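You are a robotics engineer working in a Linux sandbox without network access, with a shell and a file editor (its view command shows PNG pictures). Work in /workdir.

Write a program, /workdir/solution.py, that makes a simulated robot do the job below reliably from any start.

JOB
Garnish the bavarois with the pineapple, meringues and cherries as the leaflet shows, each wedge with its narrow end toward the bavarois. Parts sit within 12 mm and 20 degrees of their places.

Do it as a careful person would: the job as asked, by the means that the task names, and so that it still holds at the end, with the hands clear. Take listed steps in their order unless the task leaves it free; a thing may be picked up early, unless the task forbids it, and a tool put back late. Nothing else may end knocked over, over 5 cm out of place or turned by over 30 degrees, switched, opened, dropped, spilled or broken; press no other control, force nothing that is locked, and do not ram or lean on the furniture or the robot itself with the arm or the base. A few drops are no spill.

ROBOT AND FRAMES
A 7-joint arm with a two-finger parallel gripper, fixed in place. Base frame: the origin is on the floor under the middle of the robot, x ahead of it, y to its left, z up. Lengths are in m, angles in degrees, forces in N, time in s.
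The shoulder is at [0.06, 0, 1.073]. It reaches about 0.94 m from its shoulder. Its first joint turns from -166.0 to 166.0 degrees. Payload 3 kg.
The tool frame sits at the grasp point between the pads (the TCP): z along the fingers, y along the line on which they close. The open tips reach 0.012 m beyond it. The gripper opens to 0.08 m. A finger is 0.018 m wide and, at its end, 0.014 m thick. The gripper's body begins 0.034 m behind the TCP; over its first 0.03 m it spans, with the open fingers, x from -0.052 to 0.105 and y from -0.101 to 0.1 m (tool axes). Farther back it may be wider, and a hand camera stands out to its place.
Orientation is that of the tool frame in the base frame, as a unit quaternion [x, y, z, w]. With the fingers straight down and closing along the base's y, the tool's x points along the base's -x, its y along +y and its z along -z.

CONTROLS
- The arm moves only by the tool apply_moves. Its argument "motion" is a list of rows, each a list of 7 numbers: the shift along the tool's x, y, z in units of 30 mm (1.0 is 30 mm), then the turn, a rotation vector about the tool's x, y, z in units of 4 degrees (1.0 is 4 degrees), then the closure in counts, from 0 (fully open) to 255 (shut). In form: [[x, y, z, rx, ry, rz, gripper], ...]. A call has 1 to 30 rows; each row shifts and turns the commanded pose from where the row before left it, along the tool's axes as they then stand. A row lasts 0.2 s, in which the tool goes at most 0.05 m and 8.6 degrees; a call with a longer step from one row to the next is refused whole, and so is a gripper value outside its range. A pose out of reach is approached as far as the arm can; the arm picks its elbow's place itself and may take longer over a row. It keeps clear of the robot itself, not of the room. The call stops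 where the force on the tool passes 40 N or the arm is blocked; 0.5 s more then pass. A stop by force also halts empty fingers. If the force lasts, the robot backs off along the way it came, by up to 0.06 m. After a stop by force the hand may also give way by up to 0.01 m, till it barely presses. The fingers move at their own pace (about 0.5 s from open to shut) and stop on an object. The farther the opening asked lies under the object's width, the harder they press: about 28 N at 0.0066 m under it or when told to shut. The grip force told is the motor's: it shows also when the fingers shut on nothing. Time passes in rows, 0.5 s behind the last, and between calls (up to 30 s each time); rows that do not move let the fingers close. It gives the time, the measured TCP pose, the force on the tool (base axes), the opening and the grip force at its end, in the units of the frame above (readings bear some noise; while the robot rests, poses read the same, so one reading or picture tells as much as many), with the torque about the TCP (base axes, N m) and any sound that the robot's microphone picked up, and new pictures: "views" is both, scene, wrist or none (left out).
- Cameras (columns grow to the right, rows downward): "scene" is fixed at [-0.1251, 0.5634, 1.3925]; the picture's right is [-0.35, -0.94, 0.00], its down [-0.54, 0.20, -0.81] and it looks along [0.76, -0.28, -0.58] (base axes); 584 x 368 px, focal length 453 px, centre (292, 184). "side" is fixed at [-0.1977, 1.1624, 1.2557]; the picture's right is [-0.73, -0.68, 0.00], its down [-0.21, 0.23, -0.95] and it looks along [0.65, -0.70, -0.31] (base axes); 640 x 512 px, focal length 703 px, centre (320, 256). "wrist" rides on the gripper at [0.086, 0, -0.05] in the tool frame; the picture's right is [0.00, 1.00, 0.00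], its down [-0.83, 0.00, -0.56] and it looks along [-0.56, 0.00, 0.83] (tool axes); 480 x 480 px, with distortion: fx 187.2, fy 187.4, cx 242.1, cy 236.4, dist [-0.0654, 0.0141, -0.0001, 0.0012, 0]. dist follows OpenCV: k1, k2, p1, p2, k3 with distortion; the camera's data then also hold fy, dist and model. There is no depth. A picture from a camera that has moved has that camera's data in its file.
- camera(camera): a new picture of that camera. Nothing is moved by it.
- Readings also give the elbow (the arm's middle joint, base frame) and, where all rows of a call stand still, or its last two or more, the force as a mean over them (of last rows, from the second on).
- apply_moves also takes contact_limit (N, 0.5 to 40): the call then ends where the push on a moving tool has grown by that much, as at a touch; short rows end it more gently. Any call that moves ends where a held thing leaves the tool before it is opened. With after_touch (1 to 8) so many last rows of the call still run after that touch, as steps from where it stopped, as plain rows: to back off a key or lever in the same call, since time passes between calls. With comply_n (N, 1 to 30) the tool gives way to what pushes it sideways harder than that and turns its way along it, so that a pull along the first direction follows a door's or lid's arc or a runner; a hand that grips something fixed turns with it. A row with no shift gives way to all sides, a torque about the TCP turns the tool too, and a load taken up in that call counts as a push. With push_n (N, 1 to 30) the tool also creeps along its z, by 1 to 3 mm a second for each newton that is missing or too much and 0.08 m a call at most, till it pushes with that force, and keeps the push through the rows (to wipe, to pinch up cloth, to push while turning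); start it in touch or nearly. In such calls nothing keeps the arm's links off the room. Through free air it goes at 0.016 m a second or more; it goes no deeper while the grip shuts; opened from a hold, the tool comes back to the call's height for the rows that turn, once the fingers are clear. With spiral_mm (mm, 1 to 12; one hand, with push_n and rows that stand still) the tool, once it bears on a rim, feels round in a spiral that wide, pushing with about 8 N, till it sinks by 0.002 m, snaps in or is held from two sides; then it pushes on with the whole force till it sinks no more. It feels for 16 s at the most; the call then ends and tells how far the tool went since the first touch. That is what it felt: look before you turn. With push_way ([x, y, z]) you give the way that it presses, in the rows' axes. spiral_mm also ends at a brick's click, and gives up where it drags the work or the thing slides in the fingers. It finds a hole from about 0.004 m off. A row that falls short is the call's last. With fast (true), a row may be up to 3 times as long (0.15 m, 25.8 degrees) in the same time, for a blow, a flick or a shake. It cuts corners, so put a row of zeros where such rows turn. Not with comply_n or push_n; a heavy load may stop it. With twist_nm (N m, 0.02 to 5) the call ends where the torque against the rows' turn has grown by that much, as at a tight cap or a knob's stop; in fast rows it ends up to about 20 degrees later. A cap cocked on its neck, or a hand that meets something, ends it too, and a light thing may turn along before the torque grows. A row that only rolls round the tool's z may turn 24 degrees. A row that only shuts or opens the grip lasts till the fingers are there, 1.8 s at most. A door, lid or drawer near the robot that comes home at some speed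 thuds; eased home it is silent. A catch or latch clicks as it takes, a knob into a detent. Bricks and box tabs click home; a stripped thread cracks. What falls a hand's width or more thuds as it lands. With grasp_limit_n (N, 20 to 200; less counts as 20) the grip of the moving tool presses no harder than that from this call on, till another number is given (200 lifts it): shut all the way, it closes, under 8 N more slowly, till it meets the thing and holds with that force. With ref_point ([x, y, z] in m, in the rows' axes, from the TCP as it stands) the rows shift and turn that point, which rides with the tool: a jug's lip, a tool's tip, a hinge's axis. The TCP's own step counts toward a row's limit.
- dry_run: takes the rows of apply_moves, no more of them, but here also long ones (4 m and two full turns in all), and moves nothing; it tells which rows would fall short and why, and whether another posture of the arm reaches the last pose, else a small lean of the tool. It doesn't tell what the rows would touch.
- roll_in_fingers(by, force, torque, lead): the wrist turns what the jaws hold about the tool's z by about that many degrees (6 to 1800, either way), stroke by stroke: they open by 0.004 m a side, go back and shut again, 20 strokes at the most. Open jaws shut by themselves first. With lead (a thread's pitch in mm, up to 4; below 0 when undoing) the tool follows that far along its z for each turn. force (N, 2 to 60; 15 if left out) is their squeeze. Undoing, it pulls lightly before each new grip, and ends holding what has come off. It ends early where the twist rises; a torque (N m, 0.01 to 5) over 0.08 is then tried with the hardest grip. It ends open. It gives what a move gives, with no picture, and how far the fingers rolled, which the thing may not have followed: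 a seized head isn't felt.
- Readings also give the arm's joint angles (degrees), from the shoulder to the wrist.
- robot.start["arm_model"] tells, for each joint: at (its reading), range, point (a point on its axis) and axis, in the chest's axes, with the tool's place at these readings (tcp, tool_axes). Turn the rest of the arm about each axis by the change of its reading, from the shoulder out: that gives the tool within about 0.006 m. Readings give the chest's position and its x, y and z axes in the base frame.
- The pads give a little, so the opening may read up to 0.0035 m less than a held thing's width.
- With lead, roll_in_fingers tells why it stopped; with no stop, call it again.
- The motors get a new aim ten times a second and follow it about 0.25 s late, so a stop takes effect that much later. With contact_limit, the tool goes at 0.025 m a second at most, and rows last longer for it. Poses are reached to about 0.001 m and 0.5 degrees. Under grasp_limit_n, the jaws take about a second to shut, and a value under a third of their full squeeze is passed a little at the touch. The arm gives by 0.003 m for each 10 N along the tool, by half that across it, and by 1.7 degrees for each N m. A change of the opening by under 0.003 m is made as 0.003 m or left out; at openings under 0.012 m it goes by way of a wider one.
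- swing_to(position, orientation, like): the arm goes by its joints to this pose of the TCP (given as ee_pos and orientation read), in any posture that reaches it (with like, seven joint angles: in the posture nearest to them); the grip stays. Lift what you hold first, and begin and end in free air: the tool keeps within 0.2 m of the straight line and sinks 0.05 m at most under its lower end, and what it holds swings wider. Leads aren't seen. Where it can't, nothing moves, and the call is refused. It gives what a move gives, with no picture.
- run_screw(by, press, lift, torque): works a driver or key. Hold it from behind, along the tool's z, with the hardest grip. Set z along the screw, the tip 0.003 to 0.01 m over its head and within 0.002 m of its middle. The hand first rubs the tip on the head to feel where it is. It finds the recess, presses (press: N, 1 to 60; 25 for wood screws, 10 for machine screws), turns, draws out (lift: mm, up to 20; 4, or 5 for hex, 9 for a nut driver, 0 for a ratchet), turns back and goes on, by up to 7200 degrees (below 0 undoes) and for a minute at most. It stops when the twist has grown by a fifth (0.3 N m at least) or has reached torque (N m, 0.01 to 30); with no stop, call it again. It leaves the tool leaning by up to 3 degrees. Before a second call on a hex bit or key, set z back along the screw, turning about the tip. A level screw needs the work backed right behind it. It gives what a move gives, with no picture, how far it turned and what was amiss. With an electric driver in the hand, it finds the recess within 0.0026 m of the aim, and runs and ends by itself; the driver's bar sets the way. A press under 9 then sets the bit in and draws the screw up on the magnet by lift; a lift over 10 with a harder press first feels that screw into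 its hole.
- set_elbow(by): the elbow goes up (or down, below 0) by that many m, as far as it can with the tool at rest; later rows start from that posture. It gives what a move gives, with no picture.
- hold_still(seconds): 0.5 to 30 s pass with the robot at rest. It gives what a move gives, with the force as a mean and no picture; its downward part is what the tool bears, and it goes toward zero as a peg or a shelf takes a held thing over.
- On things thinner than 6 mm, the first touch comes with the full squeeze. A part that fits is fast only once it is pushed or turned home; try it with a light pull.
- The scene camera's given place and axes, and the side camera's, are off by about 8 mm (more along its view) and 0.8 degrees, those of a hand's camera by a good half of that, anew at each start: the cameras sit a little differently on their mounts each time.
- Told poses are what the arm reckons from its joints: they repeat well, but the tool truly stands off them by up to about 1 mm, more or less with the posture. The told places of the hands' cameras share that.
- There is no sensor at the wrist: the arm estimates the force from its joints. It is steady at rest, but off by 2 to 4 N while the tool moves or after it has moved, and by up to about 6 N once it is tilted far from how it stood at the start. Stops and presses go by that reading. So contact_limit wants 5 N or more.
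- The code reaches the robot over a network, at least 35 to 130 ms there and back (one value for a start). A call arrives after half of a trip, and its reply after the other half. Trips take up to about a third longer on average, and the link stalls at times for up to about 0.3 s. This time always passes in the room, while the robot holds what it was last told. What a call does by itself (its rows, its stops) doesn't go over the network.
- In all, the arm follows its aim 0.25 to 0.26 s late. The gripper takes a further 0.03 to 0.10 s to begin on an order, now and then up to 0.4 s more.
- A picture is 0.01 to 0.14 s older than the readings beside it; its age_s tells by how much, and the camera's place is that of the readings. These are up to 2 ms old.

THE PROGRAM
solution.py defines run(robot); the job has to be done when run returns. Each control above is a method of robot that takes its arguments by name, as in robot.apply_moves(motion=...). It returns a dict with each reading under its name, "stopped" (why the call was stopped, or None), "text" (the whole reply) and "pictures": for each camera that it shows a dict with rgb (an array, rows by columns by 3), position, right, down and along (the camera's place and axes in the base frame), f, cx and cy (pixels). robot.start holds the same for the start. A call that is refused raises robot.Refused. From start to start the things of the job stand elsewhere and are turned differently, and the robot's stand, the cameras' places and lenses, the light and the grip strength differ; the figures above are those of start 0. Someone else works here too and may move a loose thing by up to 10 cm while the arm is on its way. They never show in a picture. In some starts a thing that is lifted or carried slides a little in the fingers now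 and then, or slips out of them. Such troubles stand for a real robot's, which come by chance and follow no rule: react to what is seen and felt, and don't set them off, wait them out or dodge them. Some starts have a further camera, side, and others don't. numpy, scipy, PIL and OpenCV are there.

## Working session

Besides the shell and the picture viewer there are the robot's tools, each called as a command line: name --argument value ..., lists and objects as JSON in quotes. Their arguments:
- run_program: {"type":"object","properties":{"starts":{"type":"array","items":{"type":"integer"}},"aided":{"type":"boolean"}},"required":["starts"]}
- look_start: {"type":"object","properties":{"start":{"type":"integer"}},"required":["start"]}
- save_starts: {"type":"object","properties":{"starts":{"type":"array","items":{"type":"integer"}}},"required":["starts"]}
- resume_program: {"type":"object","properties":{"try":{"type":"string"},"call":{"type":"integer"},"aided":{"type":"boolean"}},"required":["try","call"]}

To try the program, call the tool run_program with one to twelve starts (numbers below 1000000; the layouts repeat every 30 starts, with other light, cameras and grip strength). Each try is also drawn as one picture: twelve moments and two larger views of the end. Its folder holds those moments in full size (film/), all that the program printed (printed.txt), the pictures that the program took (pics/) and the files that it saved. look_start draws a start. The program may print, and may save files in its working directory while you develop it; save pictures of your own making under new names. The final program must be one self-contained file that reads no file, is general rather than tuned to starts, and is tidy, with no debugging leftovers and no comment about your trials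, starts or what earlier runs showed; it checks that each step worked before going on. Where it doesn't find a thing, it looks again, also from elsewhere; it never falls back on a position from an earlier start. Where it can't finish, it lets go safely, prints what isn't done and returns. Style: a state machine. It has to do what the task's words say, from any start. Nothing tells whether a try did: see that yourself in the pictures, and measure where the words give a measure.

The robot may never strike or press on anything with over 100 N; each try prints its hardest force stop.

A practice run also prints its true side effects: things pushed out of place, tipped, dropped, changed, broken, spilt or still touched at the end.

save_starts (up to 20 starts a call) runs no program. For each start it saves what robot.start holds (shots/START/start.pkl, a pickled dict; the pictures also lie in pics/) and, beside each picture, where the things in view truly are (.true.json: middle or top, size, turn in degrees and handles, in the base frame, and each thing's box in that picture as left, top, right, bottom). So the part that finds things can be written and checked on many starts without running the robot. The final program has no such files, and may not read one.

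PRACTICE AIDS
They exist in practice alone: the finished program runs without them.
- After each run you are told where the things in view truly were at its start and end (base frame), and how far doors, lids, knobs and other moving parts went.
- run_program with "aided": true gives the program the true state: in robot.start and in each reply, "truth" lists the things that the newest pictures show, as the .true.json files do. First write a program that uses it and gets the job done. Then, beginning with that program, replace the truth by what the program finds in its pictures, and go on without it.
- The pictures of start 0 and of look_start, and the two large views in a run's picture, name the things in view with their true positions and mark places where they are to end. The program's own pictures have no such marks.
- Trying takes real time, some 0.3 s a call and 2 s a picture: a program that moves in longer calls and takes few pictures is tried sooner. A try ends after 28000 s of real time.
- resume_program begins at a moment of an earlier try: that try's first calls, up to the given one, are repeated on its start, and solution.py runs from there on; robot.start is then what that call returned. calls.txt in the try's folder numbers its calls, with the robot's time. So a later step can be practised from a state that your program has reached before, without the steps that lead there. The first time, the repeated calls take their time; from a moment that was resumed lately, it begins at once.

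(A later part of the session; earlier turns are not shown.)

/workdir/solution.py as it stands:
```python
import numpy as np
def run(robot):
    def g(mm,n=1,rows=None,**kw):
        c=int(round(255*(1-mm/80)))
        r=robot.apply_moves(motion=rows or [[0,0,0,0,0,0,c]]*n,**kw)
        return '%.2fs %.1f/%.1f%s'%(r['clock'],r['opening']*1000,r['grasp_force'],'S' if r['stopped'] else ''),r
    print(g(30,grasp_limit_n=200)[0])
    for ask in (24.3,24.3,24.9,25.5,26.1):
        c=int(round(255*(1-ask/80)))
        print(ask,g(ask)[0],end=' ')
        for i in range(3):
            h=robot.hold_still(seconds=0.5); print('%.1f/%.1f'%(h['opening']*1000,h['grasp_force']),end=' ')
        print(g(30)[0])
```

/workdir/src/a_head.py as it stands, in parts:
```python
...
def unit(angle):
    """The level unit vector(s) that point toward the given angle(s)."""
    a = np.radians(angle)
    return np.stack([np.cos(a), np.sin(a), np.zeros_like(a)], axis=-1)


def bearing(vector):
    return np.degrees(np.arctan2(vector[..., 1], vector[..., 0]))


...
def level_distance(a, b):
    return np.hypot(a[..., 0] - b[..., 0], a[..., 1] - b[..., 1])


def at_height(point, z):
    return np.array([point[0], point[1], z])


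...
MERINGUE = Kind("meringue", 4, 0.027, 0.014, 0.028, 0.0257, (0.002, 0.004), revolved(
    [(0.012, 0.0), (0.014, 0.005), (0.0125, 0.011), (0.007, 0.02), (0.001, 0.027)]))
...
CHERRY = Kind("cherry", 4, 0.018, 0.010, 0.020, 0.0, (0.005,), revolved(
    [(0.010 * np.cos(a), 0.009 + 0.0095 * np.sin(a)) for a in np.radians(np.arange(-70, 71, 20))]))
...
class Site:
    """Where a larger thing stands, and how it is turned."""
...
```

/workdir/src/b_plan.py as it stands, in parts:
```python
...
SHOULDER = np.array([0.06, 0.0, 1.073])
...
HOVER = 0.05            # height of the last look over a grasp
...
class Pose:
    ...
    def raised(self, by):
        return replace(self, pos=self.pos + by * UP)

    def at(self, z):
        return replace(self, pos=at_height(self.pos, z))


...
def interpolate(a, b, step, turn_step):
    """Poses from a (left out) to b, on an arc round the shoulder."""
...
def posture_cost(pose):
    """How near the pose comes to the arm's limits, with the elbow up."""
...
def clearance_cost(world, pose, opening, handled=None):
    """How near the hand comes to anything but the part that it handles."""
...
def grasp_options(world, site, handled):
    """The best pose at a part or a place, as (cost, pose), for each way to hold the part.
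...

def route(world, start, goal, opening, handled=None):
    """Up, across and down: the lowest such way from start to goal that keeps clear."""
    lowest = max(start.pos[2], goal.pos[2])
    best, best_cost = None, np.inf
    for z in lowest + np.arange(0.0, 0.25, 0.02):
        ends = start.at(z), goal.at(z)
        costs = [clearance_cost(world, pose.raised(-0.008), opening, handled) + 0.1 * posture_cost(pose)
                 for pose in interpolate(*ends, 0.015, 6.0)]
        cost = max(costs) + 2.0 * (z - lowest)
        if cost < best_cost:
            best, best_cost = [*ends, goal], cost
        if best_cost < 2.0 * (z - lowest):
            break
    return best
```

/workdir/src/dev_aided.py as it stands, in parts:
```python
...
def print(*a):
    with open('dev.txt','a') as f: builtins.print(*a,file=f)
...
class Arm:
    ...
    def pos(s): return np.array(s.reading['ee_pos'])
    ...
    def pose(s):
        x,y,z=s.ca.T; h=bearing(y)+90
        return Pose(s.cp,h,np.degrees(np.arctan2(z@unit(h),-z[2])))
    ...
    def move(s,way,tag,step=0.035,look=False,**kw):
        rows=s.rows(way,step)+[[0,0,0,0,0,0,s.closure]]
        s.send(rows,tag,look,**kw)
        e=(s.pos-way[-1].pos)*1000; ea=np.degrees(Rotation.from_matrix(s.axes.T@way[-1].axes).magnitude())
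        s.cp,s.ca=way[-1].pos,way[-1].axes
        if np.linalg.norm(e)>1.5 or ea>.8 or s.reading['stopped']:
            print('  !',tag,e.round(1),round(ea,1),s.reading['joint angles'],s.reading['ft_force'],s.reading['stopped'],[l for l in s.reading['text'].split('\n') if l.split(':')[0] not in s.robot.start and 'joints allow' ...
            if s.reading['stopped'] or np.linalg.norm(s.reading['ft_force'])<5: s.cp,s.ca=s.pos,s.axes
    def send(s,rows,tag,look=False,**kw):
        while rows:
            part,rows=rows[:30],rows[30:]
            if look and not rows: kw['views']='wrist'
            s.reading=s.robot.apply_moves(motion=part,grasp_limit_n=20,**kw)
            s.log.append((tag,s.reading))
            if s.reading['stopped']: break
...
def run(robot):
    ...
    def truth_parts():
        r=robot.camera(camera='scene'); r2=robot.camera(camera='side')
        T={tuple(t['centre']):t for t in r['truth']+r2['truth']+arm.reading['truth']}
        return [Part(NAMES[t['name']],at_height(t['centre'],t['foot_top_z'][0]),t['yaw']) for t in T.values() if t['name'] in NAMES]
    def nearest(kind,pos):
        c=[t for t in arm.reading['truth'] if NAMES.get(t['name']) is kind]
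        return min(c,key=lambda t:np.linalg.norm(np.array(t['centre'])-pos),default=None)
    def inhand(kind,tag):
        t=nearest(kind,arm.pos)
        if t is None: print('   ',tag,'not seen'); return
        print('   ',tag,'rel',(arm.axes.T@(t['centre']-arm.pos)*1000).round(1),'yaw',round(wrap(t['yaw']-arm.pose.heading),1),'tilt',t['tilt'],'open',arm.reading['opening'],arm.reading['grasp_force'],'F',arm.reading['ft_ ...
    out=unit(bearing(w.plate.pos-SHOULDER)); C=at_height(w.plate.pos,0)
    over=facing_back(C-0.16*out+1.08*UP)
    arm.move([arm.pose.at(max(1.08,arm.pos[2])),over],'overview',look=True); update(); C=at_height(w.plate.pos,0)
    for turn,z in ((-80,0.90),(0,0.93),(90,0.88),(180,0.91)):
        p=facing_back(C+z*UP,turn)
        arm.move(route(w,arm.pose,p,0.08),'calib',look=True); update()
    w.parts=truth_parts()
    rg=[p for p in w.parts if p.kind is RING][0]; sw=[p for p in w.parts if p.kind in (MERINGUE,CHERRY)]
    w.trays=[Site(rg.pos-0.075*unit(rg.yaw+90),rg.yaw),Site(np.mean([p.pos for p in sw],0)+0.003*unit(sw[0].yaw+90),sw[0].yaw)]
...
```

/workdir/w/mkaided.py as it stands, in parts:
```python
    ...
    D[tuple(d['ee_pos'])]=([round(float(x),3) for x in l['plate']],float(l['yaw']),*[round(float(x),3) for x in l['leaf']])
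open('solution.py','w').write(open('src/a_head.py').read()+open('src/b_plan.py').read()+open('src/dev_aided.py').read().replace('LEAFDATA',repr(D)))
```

```bash
cd /workdir; cat w/mkaided.py; python3 - <<'E'
s=open('/workdir/src/dev_aided.py').read()
head=s[:s.index("    out=unit(bearing")]
head=head.replace("s.reading=s.robot.apply_moves(motion=part,grasp_limit_n=20,**kw)","s.reading=s.robot.apply_moves(motion=part,**kw)")
body='''
    arm.move([arm.pose.at(max(1.08,arm.pos[2]))],'overview',look=True)
    w.parts=truth_parts()
    sw=[p for p in w.parts if p.kind in (MERINGUE,CHERRY)]
    w.trays=[Site(np.mean([p.pos for p in sw],0)+0.003*unit(sw[0].yaw+90),sw[0].yaw)]
    rng=np.random.default_rng(1)
    for n,part in enumerate([p for p in w.parts if p.kind is MERINGUE]):
        for k in range(2):
            o=grasp_options(w,part,part); o={k:v for k,v in o.items() if v[0]<1.5 and k[1]==(0.002,0.004)[n%2]}
            if not o: break
            want=(20,30,-20,12)[n]
            key=min(o,key=lambda k:abs(k[0]-want)); pick=o[key][1]
            arm.closure=int(round(255*(1-0.042/0.08)))
            arm.move(route(w,arm.pose,pick.raised(HOVER),0.042),'hover'); robot.hold_still(seconds=1.5); arm.reading=robot.camera(camera='wrist')
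            tr=nearest(MERINGUE,part.pos)
            if level_distance(np.array(tr['centre']),part.pos)<0.003: break
            part.pos=at_height(tr['centre'],0.744)
        else: continue
        if not o: continue
        arm.move([pick],'down',step=0.015)
        out=[]
        for ask in (24.5,24.5,24,24,23.5,23.5,23,23,22.5,22.5,22,22,21.5,21,20.5,20,19):
            c=int(round(255*(1-ask/80)))
            r=robot.apply_moves(motion=[[0,0,0,0,0,0,c]]*2)
            out.append('%.1f:%.1f/%.1f%s'%(ask,r['opening']*1000,r['grasp_force'],'S' if r['stopped'] else ''))
            arm.reading=robot.apply_moves(motion=[[0,0,0,0,0,0,arm.closure]])
            if r['opening']<0.0225: break
        builtins.print(key[:2],' '.join(out))
        arm.move([pick.raised(HOVER)],'up')
'''
open('/workdir/src/dev_probe.py','w').write(head+body)
E
sed 's/dev_aided.py/dev_probe.py/' w/mkaided.py > w/mkprobe.py; python3 w/mkprobe.py; tail -3 solution.py
```

```text
import pickle
L=pickle.load(open('w/layouts.pkl','rb')); D={}
for s,l in L.items():
    d=pickle.load(open(f'shots/{s}/start.pkl','rb'))
    D[tuple(d['ee_pos'])]=([round(float(x),3) for x in l['plate']],float(l['yaw']),*[round(float(x),3) for x in l['leaf']])
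open('solution.py','w').write(open('src/a_head.py').read()+open('src/b_plan.py').read()+open('src/dev_aided.py').read().replace('LEAFDATA',repr(D)))
            if r['opening']<0.0225: break
        builtins.print(key[:2],' '.join(out))
        arm.move([pick.raised(HOVER)],'up')
```

run_program --starts '[22,15,4]' --aided true

```text
start 22: the program ran to its end; ended at 192 s after 160 calls; force stops 0; side effects: garnish meringue0 broken; garnish meringue1 broken; garnish meringue2 broken; garnish meringue3 broken; picture: runs/012_start22/film.png
truly, at the start (base frame, m): pineapple ring middle [0.011, 0.645, 0.751], turned 5.0 degrees; pineapple wedge middle [0.069, 0.499, 0.752], turned 25.0 degrees; meringue middle [0.608, 0.64, 0.757], turned 0.0 degrees; cocktail cherry middle [0.608, 0.521, 0.753], turned 0.0 degrees; pineapple wedge middle [-0.02, 0.491, 0.752], turned 105.0 degrees; meringue middle [0.518, 0.641, 0.757], turned 0.0 degrees; cocktail cherry middle [0.518, 0.522, 0.753], turned 0.0 degrees; pineapple wedge middle [0.063, 0.571, 0.752], turned -150.0 degrees; meringue middle [0.608, 0.578, 0.757], turned 0.0 degrees; cocktail cherry middle [0.607, 0.468, 0.753], turned 0.0 degrees; pineapple wedge middle [-0.027, 0.563, 0.752], turned -55.0 degrees; meringue middle [0.518, 0.579, 0.757], turned 0.0 degrees; cocktail cherry middle [0.517, 0.469, 0.753], turned 0.0 degrees; bavarois middle [0.315, 0.568, 0.779], turned 0.0 degrees; baking tray middle [0.563, 0.556, 0.746], turned 0.0 degrees
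truly, at the end (base frame, m): pineapple ring middle [0.011, 0.645, 0.751], turned 5.0 degrees; pineapple wedge middle [0.069, 0.499, 0.752], turned 25.0 degrees; meringue middle [0.608, 0.64, 0.757], turned -1.0 degrees; cocktail cherry middle [0.608, 0.521, 0.753], turned 0.0 degrees; pineapple wedge middle [-0.02, 0.491, 0.752], turned 105.0 degrees; meringue middle [0.518, 0.641, 0.757], turned 1.0 degrees; cocktail cherry middle [0.518, 0.522, 0.753], turned 0.0 degrees; pineapple wedge middle [0.063, 0.571, 0.752], turned -150.0 degrees; meringue middle [0.608, 0.578, 0.757], turned -2.0 degrees; cocktail cherry middle [0.607, 0.468, 0.753], turned 0.0 degrees; pineapple wedge middle [-0.027, 0.563, 0.752], turned -55.0 degrees; meringue middle [0.518, 0.579, 0.757], turned 0.0 degrees; cocktail cherry middle [0.517, 0.469, 0.753], turned 0.0 degrees; baking tray middle [0.563, 0.556, 0.746], turned 0.0 degrees; bavarois middle [0.315, 0.568, 0.779], turned 0.0 degrees; white pizza box right back ear middle [0.508, 0.561, 0.556], turned to 0.0 degrees (shut 90.0, open 0.0)
truly, parts that move: white pizza box right back ear turns from 90 (shut) to 0 (open) degrees: 0 at the start, 0 to 0 on the way, 0 at the end
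(20.0, 0.002) 24.5:26.9/6.9 24.5:26.9/6.6 24.0:26.6/9.4 24.0:26.6/8.4 23.5:25.9/10.1 23.5:25.9/8.6 23.0:25.6/10.5 23.0:25.6/10.2 22.5:25.6/10.2 22.5:25.6/9.4 22.0:25.3/10.9 22.0:25.0/11.0 21.5:25.0/11.4 21.0:24.3/12.9 20.5:24.0/12.1 20.0:23.7/13.2 19.0:23.0/12.9
(30.0, 0.004) 24.5:26.6/5.6 24.5:26.2/6.7 24.0:26.2/7.3 24.0:26.2/7.1 23.5:25.9/9.3 23.5:25.6/9.6 23.0:25.6/9.2 23.0:25.6/9.7 22.5:25.0/10.5 22.5:25.0/9.3 22.0:24.6/11.2 22.0:25.0/9.3 21.5:25.0/9.8 21.0:24.3/11.7 20.5:23.4/12.6 20.0:23.7/11.5 19.0:23.0/13.1
(-20.0, 0.002) 24.5:26.6/6.6 24.5:26.2/6.3 24.0:26.2/7.1 24.0:26.2/6.5 23.5:26.2/9.3 23.5:25.9/9.6 23.0:25.3/10.4 23.0:25.3/10.0 22.5:25.3/9.8 22.5:25.3/9.6 22.0:25.0/11.1 22.0:25.0/9.2 21.5:24.6/10.5 21.0:24.3/11.5 20.5:23.7/13.3 20.0:23.7/12.5 19.0:23.0/13.5
(12.0, 0.004) 24.5:26.2/8.6 24.5:26.6/7.1 24.0:26.6/7.7 24.0:26.2/8.6 23.5:26.2/9.4 23.5:26.2/8.9 23.0:25.6/10.6 23.0:25.6/9.9 22.5:25.3/10.7 22.5:25.3/9.4 22.0:25.0/11.2 22.0:25.0/9.5 21.5:25.0/11.5 21.0:24.6/11.8 20.5:23.7/13.1 20.0:23.7/12.0 19.0:23.0/13.4

start 15: the program crashed; ended at 93 s after 80 calls; force stops 0; side effects: garnish meringue0 broken; garnish meringue1 broken; picture: runs/012_start15/film.png
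truly, at the start (base frame, m): pineapple ring middle [0.488, 0.567, 0.751], turned -57.0 degrees; pineapple wedge middle [0.387, 0.447, 0.752], turned -37.0 degrees; meringue middle [0.913, 0.166, 0.757], turned -40.0 degrees; cocktail cherry middle [0.836, 0.075, 0.753], turned -40.0 degrees; pineapple wedge middle [0.338, 0.523, 0.752], turned 43.0 degrees; meringue middle [0.844, 0.224, 0.757], turned -40.0 degrees; cocktail cherry middle [0.767, 0.133, 0.753], turned -40.0 degrees; pineapple wedge middle [0.447, 0.487, 0.752], turned 148.0 degrees; meringue middle [0.873, 0.119, 0.757], turned -40.0 degrees; cocktail cherry middle [0.802, 0.034, 0.753], turned -40.0 degrees; pineapple wedge middle [0.398, 0.562, 0.752], turned -117.0 degrees; meringue middle [0.804, 0.176, 0.757], turned -40.0 degrees; cocktail cherry middle [0.733, 0.092, 0.753], turned -40.0 degrees; bavarois middle [0.624, 0.32, 0.779], turned -45.0 degrees; baking tray middle [0.425, 0.526, 0.746], turned -57.0 degrees
truly, at the end (base frame, m): pineapple ring middle [0.488, 0.567, 0.751], turned -57.0 degrees; pineapple wedge middle [0.387, 0.447, 0.752], turned -37.0 degrees; meringue middle [0.913, 0.165, 0.757], turned -38.0 degrees; cocktail cherry middle [0.836, 0.075, 0.753], turned -40.0 degrees; pineapple wedge middle [0.338, 0.523, 0.752], turned 43.0 degrees; meringue middle [0.844, 0.223, 0.757], turned -38.0 degrees; cocktail cherry middle [0.767, 0.133, 0.753], turned -40.0 degrees; pineapple wedge middle [0.447, 0.487, 0.752], turned 148.0 degrees; meringue middle [0.873, 0.119, 0.757], turned -40.0 degrees; cocktail cherry middle [0.802, 0.034, 0.753], turned -40.0 degrees; pineapple wedge middle [0.398, 0.562, 0.752], turned -117.0 degrees; meringue middle [0.804, 0.176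, 0.757], turned -40.0 degrees; cocktail cherry middle [0.733, 0.092, 0.753], turned -40.0 degrees; baking tray middle [0.824, 0.13, 0.746], turned -40.0 degrees; bavarois middle [0.624, 0.32, 0.779], turned -45.0 degrees; white pizza box back wall middle [0.846, 0.268, 0.556], turned to -0.0 degrees (shut 90.0, open 0.0)
truly, parts that move: white pizza box lid turns from 90 (shut) to 0 (open) degrees: 0 at the start, 0 to 0 on the way, 0 at the end; white pizza box right lid wing turns from 90 (shut) to 0 (open) degrees: 0 at the start, 0 to 0 on the way, 0 at the end; white pizza box back wall turns from 90 (shut) to 0 (open) degrees: -0 at the start, -0 to -0 on the way, -0 at the end; white pizza box right back ear turns from 90 (shut) to 0 (open) degrees: 0 at the start, 0 to 0 on the way, 0 at the end
(30.0, 0.002) 24.5:26.0/8.4 24.5:26.0/7.6 24.0:26.0/8.4 24.0:26.0/7.5 23.5:25.5/9.9 23.5:25.2/10.8 23.0:25.0/10.4 23.0:25.0/10.7 22.5:24.7/11.4 22.5:24.7/11.2 22.0:24.4/11.9 22.0:23.7/12.5 21.5:23.9/11.1 21.0:23.1/13.1 20.5:22.6/14.3 20.0:22.6/12.6 19.0:22.1/15.4
(30.0, 0.004) 24.5:26.0/7.9 24.5:25.5/8.9 24.0:25.2/8.4 24.0:25.5/5.0 23.5:25.2/7.3 23.5:25.2/8.3 23.0:24.2/9.4 23.0:24.4/9.3 22.5:24.4/8.0 22.5:24.4/7.7 22.0:23.9/9.8 22.0:24.2/8.7 21.5:23.7/10.3 21.0:23.1/10.7 20.5:22.6/10.8 20.0:22.4/11.6
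Traceback (most recent call last):
  File "solution.py", line 438, in run
    arm.move(route(w,arm.pose,pick.raised(HOVER),0.042),'hover'); robot.hold_still(seconds=1.5); arm.reading=robot.camera(camera='wrist')
    ~~~~~~~~^^^^^^^^^^^^^^^^^^^^^^^^^^^^^^^^^^^^^^^^^^^^^^^^^^^^
  File "solution.py", line 390, in move
    rows=s.rows(way,step)+[[0,0,0,0,0,0,s.closure]]
         ~~~~~~^^^^^^^^^^
  File "solution.py", line 383, in rows
    for goal in way:
                ^^^
TypeError: 'NoneType' object is not iterable

start 4: the program ran to its end; ended at 170 s after 134 calls; force stops 0; side effects: garnish meringue0 broken; garnish meringue1 broken; garnish meringue2 broken; garnish meringue3 broken; picture: runs/012_start4/film.png
truly, at the start (base frame, m): pineapple ring middle [0.024, 0.597, 0.751], turned -4.0 degrees; pineapple wedge middle [0.058, 0.444, 0.752], turned 16.0 degrees; meringue middle [0.649, 0.62, 0.757], turned 8.0 degrees; cocktail cherry middle [0.666, 0.502, 0.753], turned 8.0 degrees; pineapple wedge middle [-0.032, 0.451, 0.752], turned 96.0 degrees; meringue middle [0.56, 0.607, 0.757], turned 8.0 degrees; cocktail cherry middle [0.577, 0.49, 0.753], turned 8.0 degrees; pineapple wedge middle [0.063, 0.515, 0.752], turned -159.0 degrees; meringue middle [0.658, 0.559, 0.757], turned 8.0 degrees; cocktail cherry middle [0.673, 0.45, 0.753], turned 8.0 degrees; pineapple wedge middle [-0.027, 0.522, 0.752], turned -64.0 degrees; meringue middle [0.569, 0.546, 0.757], turned 8.0 degrees; cocktail cherry middle [0.584, 0.437, 0.753], turned 8.0 degrees
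truly, at the end (base frame, m): pineapple ring middle [0.024, 0.597, 0.751], turned -4.0 degrees; pineapple wedge middle [0.058, 0.444, 0.752], turned 16.0 degrees; meringue middle [0.648, 0.62, 0.757], turned 10.0 degrees; cocktail cherry middle [0.666, 0.502, 0.753], turned 8.0 degrees; pineapple wedge middle [-0.032, 0.451, 0.752], turned 96.0 degrees; meringue middle [0.559, 0.607, 0.757], turned 9.0 degrees; cocktail cherry middle [0.577, 0.49, 0.753], turned 8.0 degrees; pineapple wedge middle [0.063, 0.515, 0.752], turned -159.0 degrees; meringue middle [0.656, 0.56, 0.757], turned 6.0 degrees; cocktail cherry middle [0.673, 0.45, 0.753], turned 8.0 degrees; pineapple wedge middle [-0.027, 0.522, 0.752], turned -64.0 degrees; meringue middle [0.568, 0.546, 0.757], turned 8.0 degrees; cocktail cherry middle [0.584, 0.437, 0.753], turned 8.0 degrees; baking tray middle [0.617, 0.53, 0.746], turned 8.0 degrees; bavarois middle [0.315, 0.518, 0.779], turned 0.0 degrees
(25.0, 0.002) 24.5:25.5/7.4 24.5:25.8/4.8 24.0:25.5/7.2 24.0:24.1/1.4S 23.5:24.1/3.5 23.5:24.1/3.6 23.0:23.8/3.8 23.0:23.8/3.9 22.5:17.6/19.6S
(30.0, 0.004) 24.5:25.5/9.2 24.5:25.8/5.7 24.0:25.5/7.4 24.0:25.2/9.2 23.5:25.2/8.7 23.5:25.2/8.7 23.0:24.4/10.4 23.0:24.6/9.3 22.5:24.1/10.6 22.5:24.4/8.8 22.0:23.8/10.5 22.0:24.1/9.3 21.5:23.5/11.5 21.0:23.2/11.4 20.5:22.1/13.0
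(-20.0, 0.002) 24.5:26.3/8.9 24.5:26.3/8.8 24.0:25.5/9.7 24.0:25.5/9.9 23.5:25.2/10.2 23.5:25.2/9.0 23.0:24.9/10.6 23.0:24.9/11.1 22.5:24.4/12.0 22.5:24.4/11.8 22.0:23.5/12.8 22.0:23.8/9.2 21.5:23.5/11.5 21.0:23.5/12.6 20.5:22.7/13.3 20.0:22.1/14.1
(12.0, 0.004) 24.5:26.3/9.6 24.5:26.3/8.2 24.0:25.8/10.7 24.0:25.8/9.4 23.5:24.9/11.3 23.5:25.2/10.3 23.0:24.9/11.9 23.0:24.9/11.6 22.5:24.6/11.6 22.5:24.6/12.1 22.0:24.4/12.1 22.0:23.8/12.9 21.5:23.8/12.5 21.0:23.0/14.5 20.5:22.4/15.1
```

```bash
cd /workdir; python3 - <<'E'
import pickle
L=pickle.load(open('/workdir/runs/008_start4/log.pkl','rb'))
calls=[l.split() for l in open('/workdir/runs/008_start4/calls.txt')]
n=0
for t,r in L:
    if t=='down':
        print(n,r['clock'],r['opening'],[c[0] for c in calls if abs(float(c[1])-r['clock'])<0.06],r['ee_pos']); n+=1
E
cat > solution.py <<'E'
import numpy as np
def run(robot):
    def g(c,n=1,**kw):
        r=robot.apply_moves(motion=[[0,0,0,0,0,0,c]]*n,**kw)
        return '%.1f/%.1f%s'%(r['opening']*1000,r['grasp_force'],'S' if r['stopped'] else ''),r
    g(150,grasp_limit_n=200)
    for c in list(range(164,186,1)):
        o=[]
        for k in range(2):
            t0=g(140)[1]['clock']; b,r=g(c); h=robot.hold_still(seconds=0.5)
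            o.append('%.1fs %s %.1f/%.1f'%(r['clock']-t0,b,h['opening']*1000,h['grasp_force']))
        print('ask %.2f'%(80*(1-c/255)),' | '.join(o))
E
```

```text
0 41.9 0.0389 ['11'] [-0.0329, 0.4513, 0.7603]
1 61.2 0.0386 ['19'] [0.059, 0.444, 0.7606]
2 82.4 0.0384 ['28'] [0.0612, 0.5149, 0.7627]
3 99.4 0.0386 ['36'] [-0.0273, 0.5203, 0.7637]
4 124.8 0.0437 ['45'] [0.5679, 0.5467, 0.7618]
5 152.1 0.0414 ['57'] [0.6052, 0.588, 0.7612]
6 172.6 0.0417 ['65'] [0.56, 0.6049, 0.7611]
7 194.5 0.0417 ['74'] [0.648, 0.6188, 0.7635]
8 225.4 0.0409 ['85'] [0.6469, 0.6196, 0.7627]
9 255.9 0.042 ['96'] [0.6464, 0.6198, 0.7628]
10 286.9 0.0437 ['107'] [0.6462, 0.6199, 0.7624]
11 318.4 0.0409 ['118'] [0.6464, 0.6201, 0.7622]
12 349.1 0.0414 ['129'] [0.6465, 0.6205, 0.7618]
13 376.1 0.0678 ['140'] [0.0243, 0.5968, 0.7599]
14 398.9 0.0339 ['149'] [0.584, 0.4364, 0.7606]
15 416.8 0.0336 ['157'] [0.673, 0.45, 0.7611]
16 435.0 0.0344 ['165'] [0.5771, 0.4892, 0.7606]
17 452.4 0.0336 ['173'] [0.6657, 0.5012, 0.7615]
```

resume_program --try "008_start4" --call 11

```text
start 4: the program ran to its end; ended at 199 s after 133 calls; force stops 0; side effects: garnish wedge1 broken; garnish wedge1 is still touched; picture: runs/013_start4/film.png
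truly, at the start (base frame, m): pineapple ring middle [0.024, 0.597, 0.751], turned -4.0 degrees; pineapple wedge middle [0.058, 0.444, 0.752], turned 16.0 degrees; meringue middle [0.649, 0.62, 0.757], turned 8.0 degrees; cocktail cherry middle [0.666, 0.502, 0.753], turned 8.0 degrees; pineapple wedge middle [-0.032, 0.451, 0.752], turned 96.0 degrees; meringue middle [0.56, 0.607, 0.757], turned 8.0 degrees; cocktail cherry middle [0.577, 0.49, 0.753], turned 8.0 degrees; pineapple wedge middle [0.063, 0.515, 0.752], turned -159.0 degrees; meringue middle [0.658, 0.559, 0.757], turned 8.0 degrees; cocktail cherry middle [0.673, 0.45, 0.753], turned 8.0 degrees; pineapple wedge middle [-0.027, 0.522, 0.752], turned -64.0 degrees; meringue middle [0.569, 0.546, 0.757], turned 8.0 degrees; cocktail cherry middle [0.584, 0.437, 0.753], turned 8.0 degrees
truly, at the end (base frame, m): pineapple ring middle [0.024, 0.597, 0.751], turned -4.0 degrees; pineapple wedge middle [0.058, 0.444, 0.752], turned 16.0 degrees; meringue middle [0.649, 0.62, 0.757], turned 8.0 degrees; cocktail cherry middle [0.666, 0.502, 0.753], turned 8.0 degrees; pineapple wedge middle [-0.033, 0.449, 0.752], turned 97.0 degrees; meringue middle [0.56, 0.607, 0.757], turned 8.0 degrees; cocktail cherry middle [0.577, 0.49, 0.753], turned 8.0 degrees; pineapple wedge middle [0.063, 0.515, 0.752], turned -159.0 degrees; meringue middle [0.658, 0.559, 0.757], turned 8.0 degrees; cocktail cherry middle [0.673, 0.45, 0.753], turned 8.0 degrees; pineapple wedge middle [-0.027, 0.522, 0.752], turned -64.0 degrees; meringue middle [0.569, 0.546, 0.757], turned 8.0 degrees; cocktail cherry middle [0.584, 0.437, 0.753], turned 8.0 degrees; baking tray middle [0.018, 0.522, 0.746], turned -4.0 degrees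; bavarois middle [0.315, 0.518, 0.779], turned 0.0 degrees; leaflet middle [0.117, 0.816, 0.873], turned -8.0 degrees
ask 28.55 1.0s 29.1/0.0 29.1/0.0 | 1.0s 29.1/0.0 29.1/0.1
ask 28.24 1.0s 28.0/0.1 28.0/0.1 | 1.0s 28.0/0.0 28.0/0.1
ask 27.92 0.8s 28.0/0.1 28.0/0.1 | 0.8s 28.0/0.1 28.0/0.1
ask 27.61 1.0s 28.0/0.1 28.0/0.2 | 1.0s 28.0/0.2 28.0/0.0
ask 27.29 1.0s 26.9/0.1 26.9/0.1 | 0.8s 26.9/0.1 26.9/0.2
ask 26.98 1.0s 26.9/0.0 26.9/0.1 | 0.9s 26.9/0.1 26.9/0.0
ask 26.67 1.0s 26.9/0.1 26.9/0.1 | 0.8s 26.9/0.0 26.9/0.0
ask 26.35 0.8s 26.0/0.5 26.0/0.2 | 1.1s 26.3/0.3 26.3/0.4
ask 26.04 5.7s 26.3/0.1 26.3/0.3 | 5.7s 26.3/0.8 26.3/0.1
ask 25.73 1.0s 25.8/1.7 25.8/1.5 | 1.0s 26.0/0.4 26.0/1.3
ask 25.41 1.0s 25.5/1.9S 25.5/2.2 | 1.5s 24.9/0.1 24.9/0.0
ask 25.10 1.0s 24.9/0.0 24.9/0.0 | 1.0s 24.9/0.1 24.9/0.0
ask 24.78 1.0s 24.9/0.1 24.9/0.0 | 1.1s 24.9/0.1 24.9/0.1
ask 24.47 1.0s 24.1/1.0 24.1/0.8 | 0.8s 24.4/1.0 24.4/0.2
ask 24.16 0.8s 24.4/0.6 24.4/0.6 | 5.6s 24.4/0.1 24.4/0.1
ask 23.84 1.1s 24.1/1.2 24.1/1.4 | 5.6s 24.1/1.1 24.1/1.3
ask 23.53 1.2s 23.8/2.1 23.8/2.5 | 1.3s 23.0/7.2 23.0/7.6
ask 23.22 1.1s 23.8/2.7 23.8/3.2 | 1.0s 23.5/4.0 23.5/4.0
ask 22.90 0.8s 23.5/4.4 23.5/4.2 | 1.0s 23.5/4.1 23.5/4.1
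ask 22.59 1.0s 23.5/4.4 23.5/4.4 | 1.0s 23.5/4.6 23.5/4.7
ask 22.27 1.5s 22.1/1.3S 22.4/2.7 | 1.2s 19.9/30.6 19.9/30.9
ask 21.96 1.0s 22.1/1.7 22.1/1.0 | 0.9s 19.9/31.7 19.6/30.9
```

```bash
cd /workdir; python3 - <<'E'
s=open('/workdir/src/b_plan.py').read()
old=s[s.index("def route("):]
new='''def route(world, start, goal, opening, handled=None):
    """Up, across and down: the cheapest such way from start to goal, drawn in where it would be out of reach."""
    lowest = max(start.pos[2], goal.pos[2])
    best, best_cost = None, np.inf
    for rise, inward in sorted(product(np.arange(0.0, 0.25, 0.02), (0.0, 0.06, 0.14)), key=sum):
        detour = 2.0 * (rise + inward)
        if detour > best_cost:
            break
        way = [start.at(lowest + rise), goal.at(lowest + rise)]
        if inward:
            across = interpolate(*way, 0.01, 2.0)
            way[1:1] = [replace(pose, pos=pose.pos - inward * unit(bearing(pose.pos - SHOULDER)))
                        for pose in (across[len(across) // 4], across[3 * len(across) // 4])]
        cost = detour + max(min(clearance_cost(world, pose.raised(-0.008), opening, handled), 1000.0)
                            + 0.1 * min(posture_cost(pose), 100.0)
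                            for a, b in zip(way, way[1:]) for pose in interpolate(a, b, 0.015, 6.0))
        if cost < best_cost:
            best, best_cost = way + [goal], cost
    return best
'''
open('/workdir/src/b_plan.py','w').write(s.replace(old,new))
s=open('/workdir/src/dev_probe.py').read()
a=s.index("        out=[]"); b=s.index("        arm.move([pick.raised(HOVER)],'up')")
s=s[:a]+'''        ask=(24.5,23.7,22.9,22.1)[n]; c=int(round(255*(1-ask/80)))
        f=lambda r:'%.1f/%.1f%s'%(r['opening']*1000,r['grasp_force'],'S' if r['stopped'] else '')
        r=robot.apply_moves(motion=[[0,0,0,0,0,0,c]]*2,grasp_limit_n=200); arm.closure=c; out=[f(r)]
        arm.move([pick.raised(0.03)],'lift',step=0.015); out.append(f(arm.reading)); out.append(f(robot.hold_still(seconds=12)))
        arm.move([pick.raised(0.001)],'put',step=0.015); arm.closure=121; arm.reading=robot.apply_moves(motion=[[0,0,0,0,0,0,121]])
        builtins.print(n,part.pos.round(2),key[:2],ask,' '.join(out))
'''+s[b:]
s=s.replace("    w.parts=truth_parts()\n    sw=","""    for lim,frm in ((200,121),(20,121),(200,156),(20,156)):
        o=[]
        for k in range(8):
            robot.apply_moves(motion=[[0,0,0,0,0,0,frm]],grasp_limit_n=lim); o.append(round(1000*robot.apply_moves(motion=[[0,0,0,0,0,0,177]]*2)['opening'],1))
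        builtins.print(lim,frm,o)
    w.parts=truth_parts()
    sw=""").replace("k[1]==(0.002,0.004)[n%2]","k[1]==0.004").replace("if v[0]<1.5","if v[0]<2.5")
open('/workdir/src/dev_probe.py','w').write(s)
E
python3 w/mkprobe.py; grep -h "close rel" runs/008_start*/dev.txt | awk '{for(i=1;i<=NF;i++) if($i=="open") print $(i+1),$(i+2)}' | awk '$2>15' | sort | tr '\n' ';'
```

```text
0.0156 16.8;0.0158 16.6;0.016 18.3;0.016 19.4;0.0161 16.2;0.0163 17.6;0.0164 16.6;0.0165 16.9;0.0165 19.7;0.0166 15.2;0.0166 16.1;0.0166 16.9;0.0168 17.3;0.0168 19.0;0.017 16.5;0.0196 16.1;0.0224 15.9;0.023 18.1;0.023 19.6;0.0234 17.7;0.0234 18.7;0.0234 19.6;0.0235 17.8;0.0235 19.3;0.0235 19.4;0.0235 20.1;0.0237 17.4;0.0238 19.5;0.0239 18.2;0.024 16.9;0.024 18.4;0.0242 19.4;0.0243 17.8;0.0473 18.1;0.0477 17.3;0.0478 18.1;0.0479 16.9;
```

run_program --starts '[20,4,15]' --aided true

```text
start 20: the program ran to its end; ended at 195 s after 111 calls; force stops 0; side effects: garnish meringue3 broken; picture: runs/014_start20/film.png
truly, at the start (base frame, m): pineapple ring middle [0.028, 0.672, 0.751], turned -2.0 degrees; pineapple wedge middle [0.068, 0.521, 0.752], turned 18.0 degrees; meringue middle [0.696, 0.621, 0.757], turned -3.0 degrees; cocktail cherry middle [0.69, 0.502, 0.753], turned -3.0 degrees; pineapple wedge middle [-0.021, 0.523, 0.752], turned 98.0 degrees; meringue middle [0.606, 0.625, 0.757], turned -3.0 degrees; cocktail cherry middle [0.601, 0.506, 0.753], turned -3.0 degrees; pineapple wedge middle [0.071, 0.593, 0.752], turned -157.0 degrees; meringue middle [0.693, 0.559, 0.757], turned -3.0 degrees; cocktail cherry middle [0.688, 0.449, 0.753], turned -3.0 degrees; pineapple wedge middle [-0.019, 0.595, 0.752], turned -62.0 degrees; meringue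 middle [0.603, 0.563, 0.757], turned -3.0 degrees; cocktail cherry middle [0.598, 0.453, 0.753], turned -3.0 degrees; bavarois middle [0.365, 0.568, 0.779], turned 0.0 degrees
truly, at the end (base frame, m): pineapple ring middle [0.028, 0.672, 0.751], turned -2.0 degrees; pineapple wedge middle [0.068, 0.521, 0.752], turned 18.0 degrees; meringue middle [0.698, 0.621, 0.757], turned 6.0 degrees; cocktail cherry middle [0.69, 0.502, 0.753], turned -3.0 degrees; pineapple wedge middle [-0.021, 0.523, 0.752], turned 98.0 degrees; meringue middle [0.648, 0.569, 0.757], turned 3.0 degrees; cocktail cherry middle [0.601, 0.506, 0.753], turned -3.0 degrees; pineapple wedge middle [0.071, 0.593, 0.752], turned -157.0 degrees; meringue middle [0.693, 0.559, 0.757], turned -3.0 degrees; cocktail cherry middle [0.688, 0.449, 0.753], turned -3.0 degrees; pineapple wedge middle [-0.019, 0.595, 0.752], turned -62.0 degrees; meringue middle [0.604, 0.563, 0.757], turned -3.0 degrees; cocktail cherry middle [0.598, 0.453, 0.753], turned -3.0 degrees; baking tray middle [0.647, 0.538, 0.746], turned -3.0 degrees; bavarois middle [0.365, 0.568, 0.779], turned 0.0 degrees
200 121 [24.0, 24.0, 24.0, 24.0, 24.0, 24.0, 24.0, 24.0]
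20 121 [24.0, 24.0, 24.0, 24.0, 24.0, 24.0, 25.0, 24.0]
200 156 [24.0, 24.0, 24.0, 24.0, 24.0, 24.0, 24.0, 24.0]
20 156 [26.0, 26.0, 26.0, 26.0, 24.8, 25.7, 25.7, 24.5]
0 [0.7  0.62 0.74] (40.0, 0.004) 24.5 25.5/8.5 25.0/6.8 25.0/6.6
1 [0.6  0.56 0.74] (30.0, 0.004) 23.7 25.5/9.3 25.5/9.6 25.5/9.8
2 [0.69 0.56 0.74] (-20.0, 0.004) 22.9 24.3/11.4 24.3/11.2 24.3/11.0
3 [0.6  0.56 0.74] (12.0, 0.004) 22.1 23.2/10.1 23.5/10.2 23.2/10.4

start 4: the program ran to its end; ended at 192 s after 108 calls; force stops 0; side effects: none; picture: runs/014_start4/film.png
truly, at the start (base frame, m): pineapple ring middle [0.024, 0.597, 0.751], turned -4.0 degrees; pineapple wedge middle [0.058, 0.444, 0.752], turned 16.0 degrees; meringue middle [0.649, 0.62, 0.757], turned 8.0 degrees; cocktail cherry middle [0.666, 0.502, 0.753], turned 8.0 degrees; pineapple wedge middle [-0.032, 0.451, 0.752], turned 96.0 degrees; meringue middle [0.56, 0.607, 0.757], turned 8.0 degrees; cocktail cherry middle [0.577, 0.49, 0.753], turned 8.0 degrees; pineapple wedge middle [0.063, 0.515, 0.752], turned -159.0 degrees; meringue middle [0.658, 0.559, 0.757], turned 8.0 degrees; cocktail cherry middle [0.673, 0.45, 0.753], turned 8.0 degrees; pineapple wedge middle [-0.027, 0.522, 0.752], turned -64.0 degrees; meringue middle [0.569, 0.546, 0.757], turned 8.0 degrees; cocktail cherry middle [0.584, 0.437, 0.753], turned 8.0 degrees
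truly, at the end (base frame, m): pineapple ring middle [0.024, 0.597, 0.751], turned -4.0 degrees; pineapple wedge middle [0.058, 0.444, 0.752], turned 16.0 degrees; meringue middle [0.649, 0.621, 0.757], turned 9.0 degrees; cocktail cherry middle [0.666, 0.502, 0.753], turned 8.0 degrees; pineapple wedge middle [-0.032, 0.451, 0.752], turned 96.0 degrees; meringue middle [0.559, 0.608, 0.757], turned 8.0 degrees; cocktail cherry middle [0.577, 0.49, 0.753], turned 8.0 degrees; pineapple wedge middle [0.063, 0.515, 0.752], turned -159.0 degrees; meringue middle [0.659, 0.562, 0.757], turned 8.0 degrees; cocktail cherry middle [0.673, 0.45, 0.753], turned 8.0 degrees; pineapple wedge middle [-0.027, 0.522, 0.752], turned -64.0 degrees; meringue middle [0.569, 0.546, 0.757], turned 8.0 degrees; cocktail cherry middle [0.584, 0.437, 0.753], turned 8.0 degrees; baking tray middle [0.617, 0.53, 0.746], turned 8.0 degrees; bavarois middle [0.315, 0.518, 0.779], turned 0.0 degrees
200 121 [24.1, 24.1, 24.1, 24.1, 24.1, 24.1, 24.1, 24.1]
20 121 [26.0, 26.0, 26.0, 26.0, 26.0, 24.9, 24.9, 24.9]
200 156 [24.9, 24.9, 24.9, 24.9, 24.9, 24.9, 24.9, 24.9]
20 156 [24.9, 23.8, 24.1, 24.1, 24.1, 24.6, 23.5, 23.5]
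0 [0.65 0.62 0.74] (20.0, 0.004) 24.5 25.8/5.1 25.8/4.9 25.8/4.3
1 [0.56 0.61 0.74] (30.0, 0.004) 23.7 25.5/7.2 25.5/7.9 25.5/7.4
2 [0.66 0.56 0.74] (-20.0, 0.004) 22.9 24.4/10.3 24.4/10.7 24.4/10.6
3 [0.57 0.55 0.74] (12.0, 0.004) 22.1 24.4/12.2 24.4/12.2 24.4/12.2

start 15: the program ran to its end; ended at 186 s after 108 calls; force stops 0; side effects: none; picture: runs/014_start15/film.png
truly, at the start (base frame, m): pineapple ring middle [0.488, 0.567, 0.751], turned -57.0 degrees; pineapple wedge middle [0.387, 0.447, 0.752], turned -37.0 degrees; meringue middle [0.913, 0.166, 0.757], turned -40.0 degrees; cocktail cherry middle [0.836, 0.075, 0.753], turned -40.0 degrees; pineapple wedge middle [0.338, 0.523, 0.752], turned 43.0 degrees; meringue middle [0.844, 0.224, 0.757], turned -40.0 degrees; cocktail cherry middle [0.767, 0.133, 0.753], turned -40.0 degrees; pineapple wedge middle [0.447, 0.487, 0.752], turned 148.0 degrees; meringue middle [0.873, 0.119, 0.757], turned -40.0 degrees; cocktail cherry middle [0.802, 0.034, 0.753], turned -40.0 degrees; pineapple wedge middle [0.398, 0.562, 0.752], turned -117.0 degrees; meringue middle [0.804, 0.176, 0.757], turned -40.0 degrees; cocktail cherry middle [0.733, 0.092, 0.753], turned -40.0 degrees; bavarois middle [0.624, 0.32, 0.779], turned -45.0 degrees; baking tray middle [0.425, 0.526, 0.746], turned -57.0 degrees
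truly, at the end (base frame, m): pineapple ring middle [0.488, 0.567, 0.751], turned -57.0 degrees; pineapple wedge middle [0.387, 0.447, 0.752], turned -37.0 degrees; meringue middle [0.913, 0.165, 0.757], turned -40.0 degrees; cocktail cherry middle [0.836, 0.075, 0.753], turned -40.0 degrees; pineapple wedge middle [0.338, 0.523, 0.752], turned 43.0 degrees; meringue middle [0.844, 0.223, 0.757], turned -40.0 degrees; cocktail cherry middle [0.767, 0.133, 0.753], turned -40.0 degrees; pineapple wedge middle [0.447, 0.487, 0.752], turned 148.0 degrees; meringue middle [0.874, 0.118, 0.757], turned -40.0 degrees; cocktail cherry middle [0.802, 0.034, 0.753], turned -40.0 degrees; pineapple wedge middle [0.398, 0.562, 0.752], turned -117.0 degrees; meringue middle [0.804, 0.175, 0.757], turned -39.0 degrees; cocktail cherry middle [0.733, 0.092, 0.753], turned -40.0 degrees; baking tray middle [0.824, 0.13, 0.746], turned -40.0 degrees; bavarois middle [0.624, 0.32, 0.779], turned -45.0 degrees; white pizza box right back ear middle [0.756, 0.179, 0.556], turned to 0.0 degrees (shut 90.0, open 0.0)
truly, parts that move: white pizza box lid turns from 90 (shut) to 0 (open) degrees: 0 at the start, 0 to 0 on the way, 0 at the end; white pizza box right lid wing turns from 90 (shut) to 0 (open) degrees: 0 at the start, 0 to 0 on the way, 0 at the end; white pizza box back wall turns from 90 (shut) to 0 (open) degrees: -0 at the start, -0 to -0 on the way, -0 at the end; white pizza box right back ear turns from 90 (shut) to 0 (open) degrees: 0 at the start, 0 to 0 on the way, 0 at the end
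200 121 [23.9, 23.9, 23.9, 23.9, 23.9, 23.9, 23.9, 23.9]
20 121 [24.7, 23.9, 23.9, 23.9, 23.9, 24.7, 23.7, 23.7]
200 156 [24.7, 24.7, 24.7, 24.7, 24.7, 24.7, 24.7, 24.7]
20 156 [25.7, 25.7, 25.7, 25.7, 24.4, 25.5, 24.4, 24.2]
0 [0.91 0.17 0.74] (30.0, 0.004) 24.5 26.3/8.7 26.3/8.8 26.3/9.3
1 [0.84 0.22 0.74] (30.0, 0.004) 23.7 25.5/8.7 25.5/8.6 25.5/8.7
2 [0.87 0.12 0.74] (-20.0, 0.004) 22.9 24.7/9.7 24.7/9.9 24.7/9.6
3 [0.8  0.18 0.74] (12.0, 0.004) 22.1 24.2/10.1 24.2/10.6 23.9/10.2
```

```bash
cd /workdir; cat w/geo.py w/mont.py; sed -n 1,200p w/lay.py | head -90; cat > /tmp/a.py <<'E'
import pickle,sys,cv2,numpy as np
sys.path.insert(0,'/workdir/w')
L=pickle.load(open('/workdir/runs/008_start22/log.pkl','rb'))
ims=[r['pictures']['wrist']['rgb'] for t,r in L[1:] if r.get('pictures')]
ims=ims[:7]+[ims[7],ims[8]]
im=np.vstack([np.hstack(ims[i:i+3]) for i in (0,3,6)])
cv2.imwrite('/tmp/m.png',im[...,::-1])
print({k:v for k,v in L[1][1]['pictures']['wrist'].items() if k!='rgb'})
E
python3 /tmp/a.py
```

```text
import numpy as np,cv2,pickle
def project(c,P):
    P=np.asarray(P,float)-c['position']
    x=P@c['right'];y=P@c['down'];z=P@c['along']
    x=x/z;y=y/z
    if c.get('dist') is not None:
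        k1,k2,p1,p2,k3=c['dist']; r2=x*x+y*y; g=1+r2*(k1+r2*(k2+r2*k3))
        x,y=x*g+2*p1*x*y+p2*(r2+2*x*x),y*g+p1*(r2+2*y*y)+2*p2*x*y
    return np.stack([c['f']*x+c['cx'],c.get('fy',c['f'])*y+c['cy']],-1)
def rect(c,o,u,v,half,res,interp=cv2.INTER_CUBIC):
    g=np.arange(-half,half+res/2,res)
    U,V=np.meshgrid(g,g)
    P=o+U[...,None]*u+V[...,None]*v
    m=project(c,P).astype(np.float32)
    return cv2.remap(c['rgb'],m[...,0],m[...,1],interp)
import pickle,cv2,numpy as np,sys
def mont(ims,n):
    h=max(i.shape[0] for i in ims); w=max(i.shape[1] for i in ims)
    r=(len(ims)+n-1)//n
    M=np.zeros((r*h,n*w,3),np.uint8)
    for k,i in enumerate(ims):
        M[k//n*h:k//n*h+i.shape[0],k%n*w:k%n*w+i.shape[1]]=i
    return M
if __name__=='__main__':
  for g in range(3):
    ims=[]
    for s in range(g*10,g*10+10):
        d=pickle.load(open(f'shots/{s}/start.pkl','rb'))
        im=d['pictures']['scene']['rgb'][:,:,::-1].copy()
        cv2.putText(im,str(s),(5,20),0,0.7,(0,255,0),2)
        ims.append(im)
        print(s,d['ee_pos'],d['orientation'],list(d['pictures']),im.shape,d['pictures']['scene']['position'],d['pictures']['scene']['f'],d['pictures']['wrist']['f'],d['pictures']['wrist']['rgb'].shape,d['chest position'])
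    cv2.imwrite(f'w/scene{g}.png',mont(ims,3))
import sys; sys.path.insert(0,'w')
from geo import *; from tr import truth
def logs(c):
    im=np.log(cv2.GaussianBlur(c['rgb'],(0,0),0.7).astype(np.float32)+4)
    return im[...,0]-im[...,1], im[...,2]-im[...,1]
def sample(c,img,P,fill=np.nan):
    m=project(c,P).astype(np.float32); z=(P-c['position'])@c['along']
    d=P-c['position']; bad=z<0.45*np.linalg.norm(d,axis=-1)
    m[bad]=-100
    return cv2.remap(img,m[...,0],m[...,1],cv2.INTER_LINEAR,borderMode=cv2.BORDER_CONSTANT,borderValue=fill)
def ring(r0,r1,res):
    n=int(r1/res)+1; g=np.arange(-n,n+1)*res; r=np.hypot(*np.meshgrid(g,g)); k=((r>=r0)&(r<=r1)).astype(np.float32); return k/k.sum()
def find_plate(c):
    a,b=logs(c); res=0.005
    X,Y=np.meshgrid(np.arange(-1,1,res),np.arange(-1,1,res))
    teal=np.clip(b-a,-0.3,0.15); yel=np.clip(-b,0.15,0.42)
    t=sample(c,teal,np.dstack([X,Y,0*X+0.755]),-0.2); y=sample(c,yel,np.dstack([X,Y,0*X+0.818]),0.15)
    f=lambda im,r0,r1:cv2.filter2D(im,-1,ring(r0,r1,res))
    s1=f(t,0.105,0.13)-f(t,0.135,0.16); s2=f(y,0,0.058)-0.15
    s=np.clip(s1,0,None)*s2
    i=np.unravel_index(s.argmax(),s.shape)
    return np.array([X[i],Y[i]]),s[i],s1[i],s2[i]
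DISCS=[(-0.1535,0.19,0.045,0.0335),(-0.026,0.071,0.0685,0.051),(0.1255,0.0645,0.0515,0.0515)]
def model():
    P=[];W=[]
    t=np.linspace(0,2*np.pi,24,endpoint=False)
    for u,v,a,b in DISCS:
        for k,w in((0.88,1),(1.15,-0.6),(0.4,-0.4)):
            P+=list(np.c_[u+k*a*np.cos(t),v+k*b*np.sin(t)]);W+=[w]*24
    return np.array(P),np.array(W)
def fit_leaf(cs,plate):
    M,W=model(); lean=np.radians(28)
    teal=[]
    for c in cs:
        a,b=logs(c); teal.append(np.clip(b-a,-0.4,0.1))
    az=np.degrees(np.arctan2(plate[1],plate[0]-.06))
    def score(x,y,yaw):
        a=np.radians(yaw)[:,None]
        back=M[:,1]*np.sin(lean)
        P=np.stack([x[:,None]+M[:,0]*np.cos(a)-back*np.sin(a),y[:,None]+M[:,0]*np.sin(a)+back*np.cos(a),0*a+0.7415+M[:,1]*np.cos(lean)],-1)
        return sum(sample(c,t,P,-0.2)@W for c,t in zip(cs,teal))/72
    best=[]
    for yaw in np.arange(az-90-70,az-90+70,4):
        X,Y=np.meshgrid(np.arange(-.45,.45,.008)+plate[0],np.arange(-.45,.45,.008)+plate[1])
        s=score(X.ravel(),Y.ravel(),0*X.ravel()+yaw); i=s.argmax(); best.append((s[i],X.ravel()[i],Y.ravel()[i],yaw))
    s,x,y,yaw=max(best)
    X,Y,A=[v.ravel() for v in np.meshgrid(x+np.arange(-.012,.0121,.002),y+np.arange(-.012,.0121,.002),yaw+np.arange(-5,5.1,1))]
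    s=score(X,Y,A); i=s.argmax(); return s[i],X[i],Y[i],A[i]
out={}
for s in range(30):
    d=pickle.load(open(f'shots/{s}/start.pkl','rb')); T=truth(s)
    b=[t for t in T if t['name']=='bavarois']
    r={n:find_plate(c) for n,c in d['pictures'].items()}
    p=np.array(b[0]['centre'][:2]) if b else max(r.values(),key=lambda v:v[1])[0]
    ring_=[t for t in T if t['name']=='pineapple ring'][0]; m=np.mean([t['centre'][:2] for t in T if t['name']=='meringue'],0)
    v=m-ring_['centre'][:2]; yaw=b[0]['yaw'] if b else round(np.degrees(np.arctan2(v[1],v[0]))/45)*45
    sc,x,y,a=fit_leaf([d['pictures']['scene'],d['pictures']['side']],p)
    c_,s_=np.cos(np.radians(yaw)),np.sin(np.radians(yaw)); rel=np.array([[c_,s_],[-s_,c_]])@(np.array([x,y])-p)
    ar=np.radians(a-yaw); dist=-rel[0]*np.sin(ar)+rel[1]*np.cos(ar); corner=rel+0.21*np.array([np.cos(ar),np.sin(ar)])
    md=sorted(np.hypot(t['centre'][0]-.06,t['centre'][1]) for t in T if t['name']=='meringue')
    print(s,p.round(3),yaw,' '.join('%s %3.0f %.3f'%(n[:2],1000*np.linalg.norm(v[0]-p),v[1]) for n,v in r.items()),'| leaf %.2f'%sc,rel.round(3),round(a-yaw),'d %.3f'%dist,corner.round(3),np.round(md,3))
    out[s]=dict(plate=p,yaw=yaw,leaf=(x,y,a),things=T)
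pickle.dump(out,open('w/layouts.pkl','wb'))
{'position': array([0.2151, 0.3432, 1.1295]), 'right': array([-0.9122,  0.4097, -0.0011]), 'down': array([0.3374, 0.7527, 0.5654]), 'along': array([ 0.2324,  0.5154, -0.8249]), 'f': 187.2, 'cx': 242.1, 'cy': 236.4, 'fy': 187.4, 'dist': array([-0.0654,  0.0141, -0.0001,  0.0012,  0.    ]), 'model': 'radial', 'age_s': 0.097}
```

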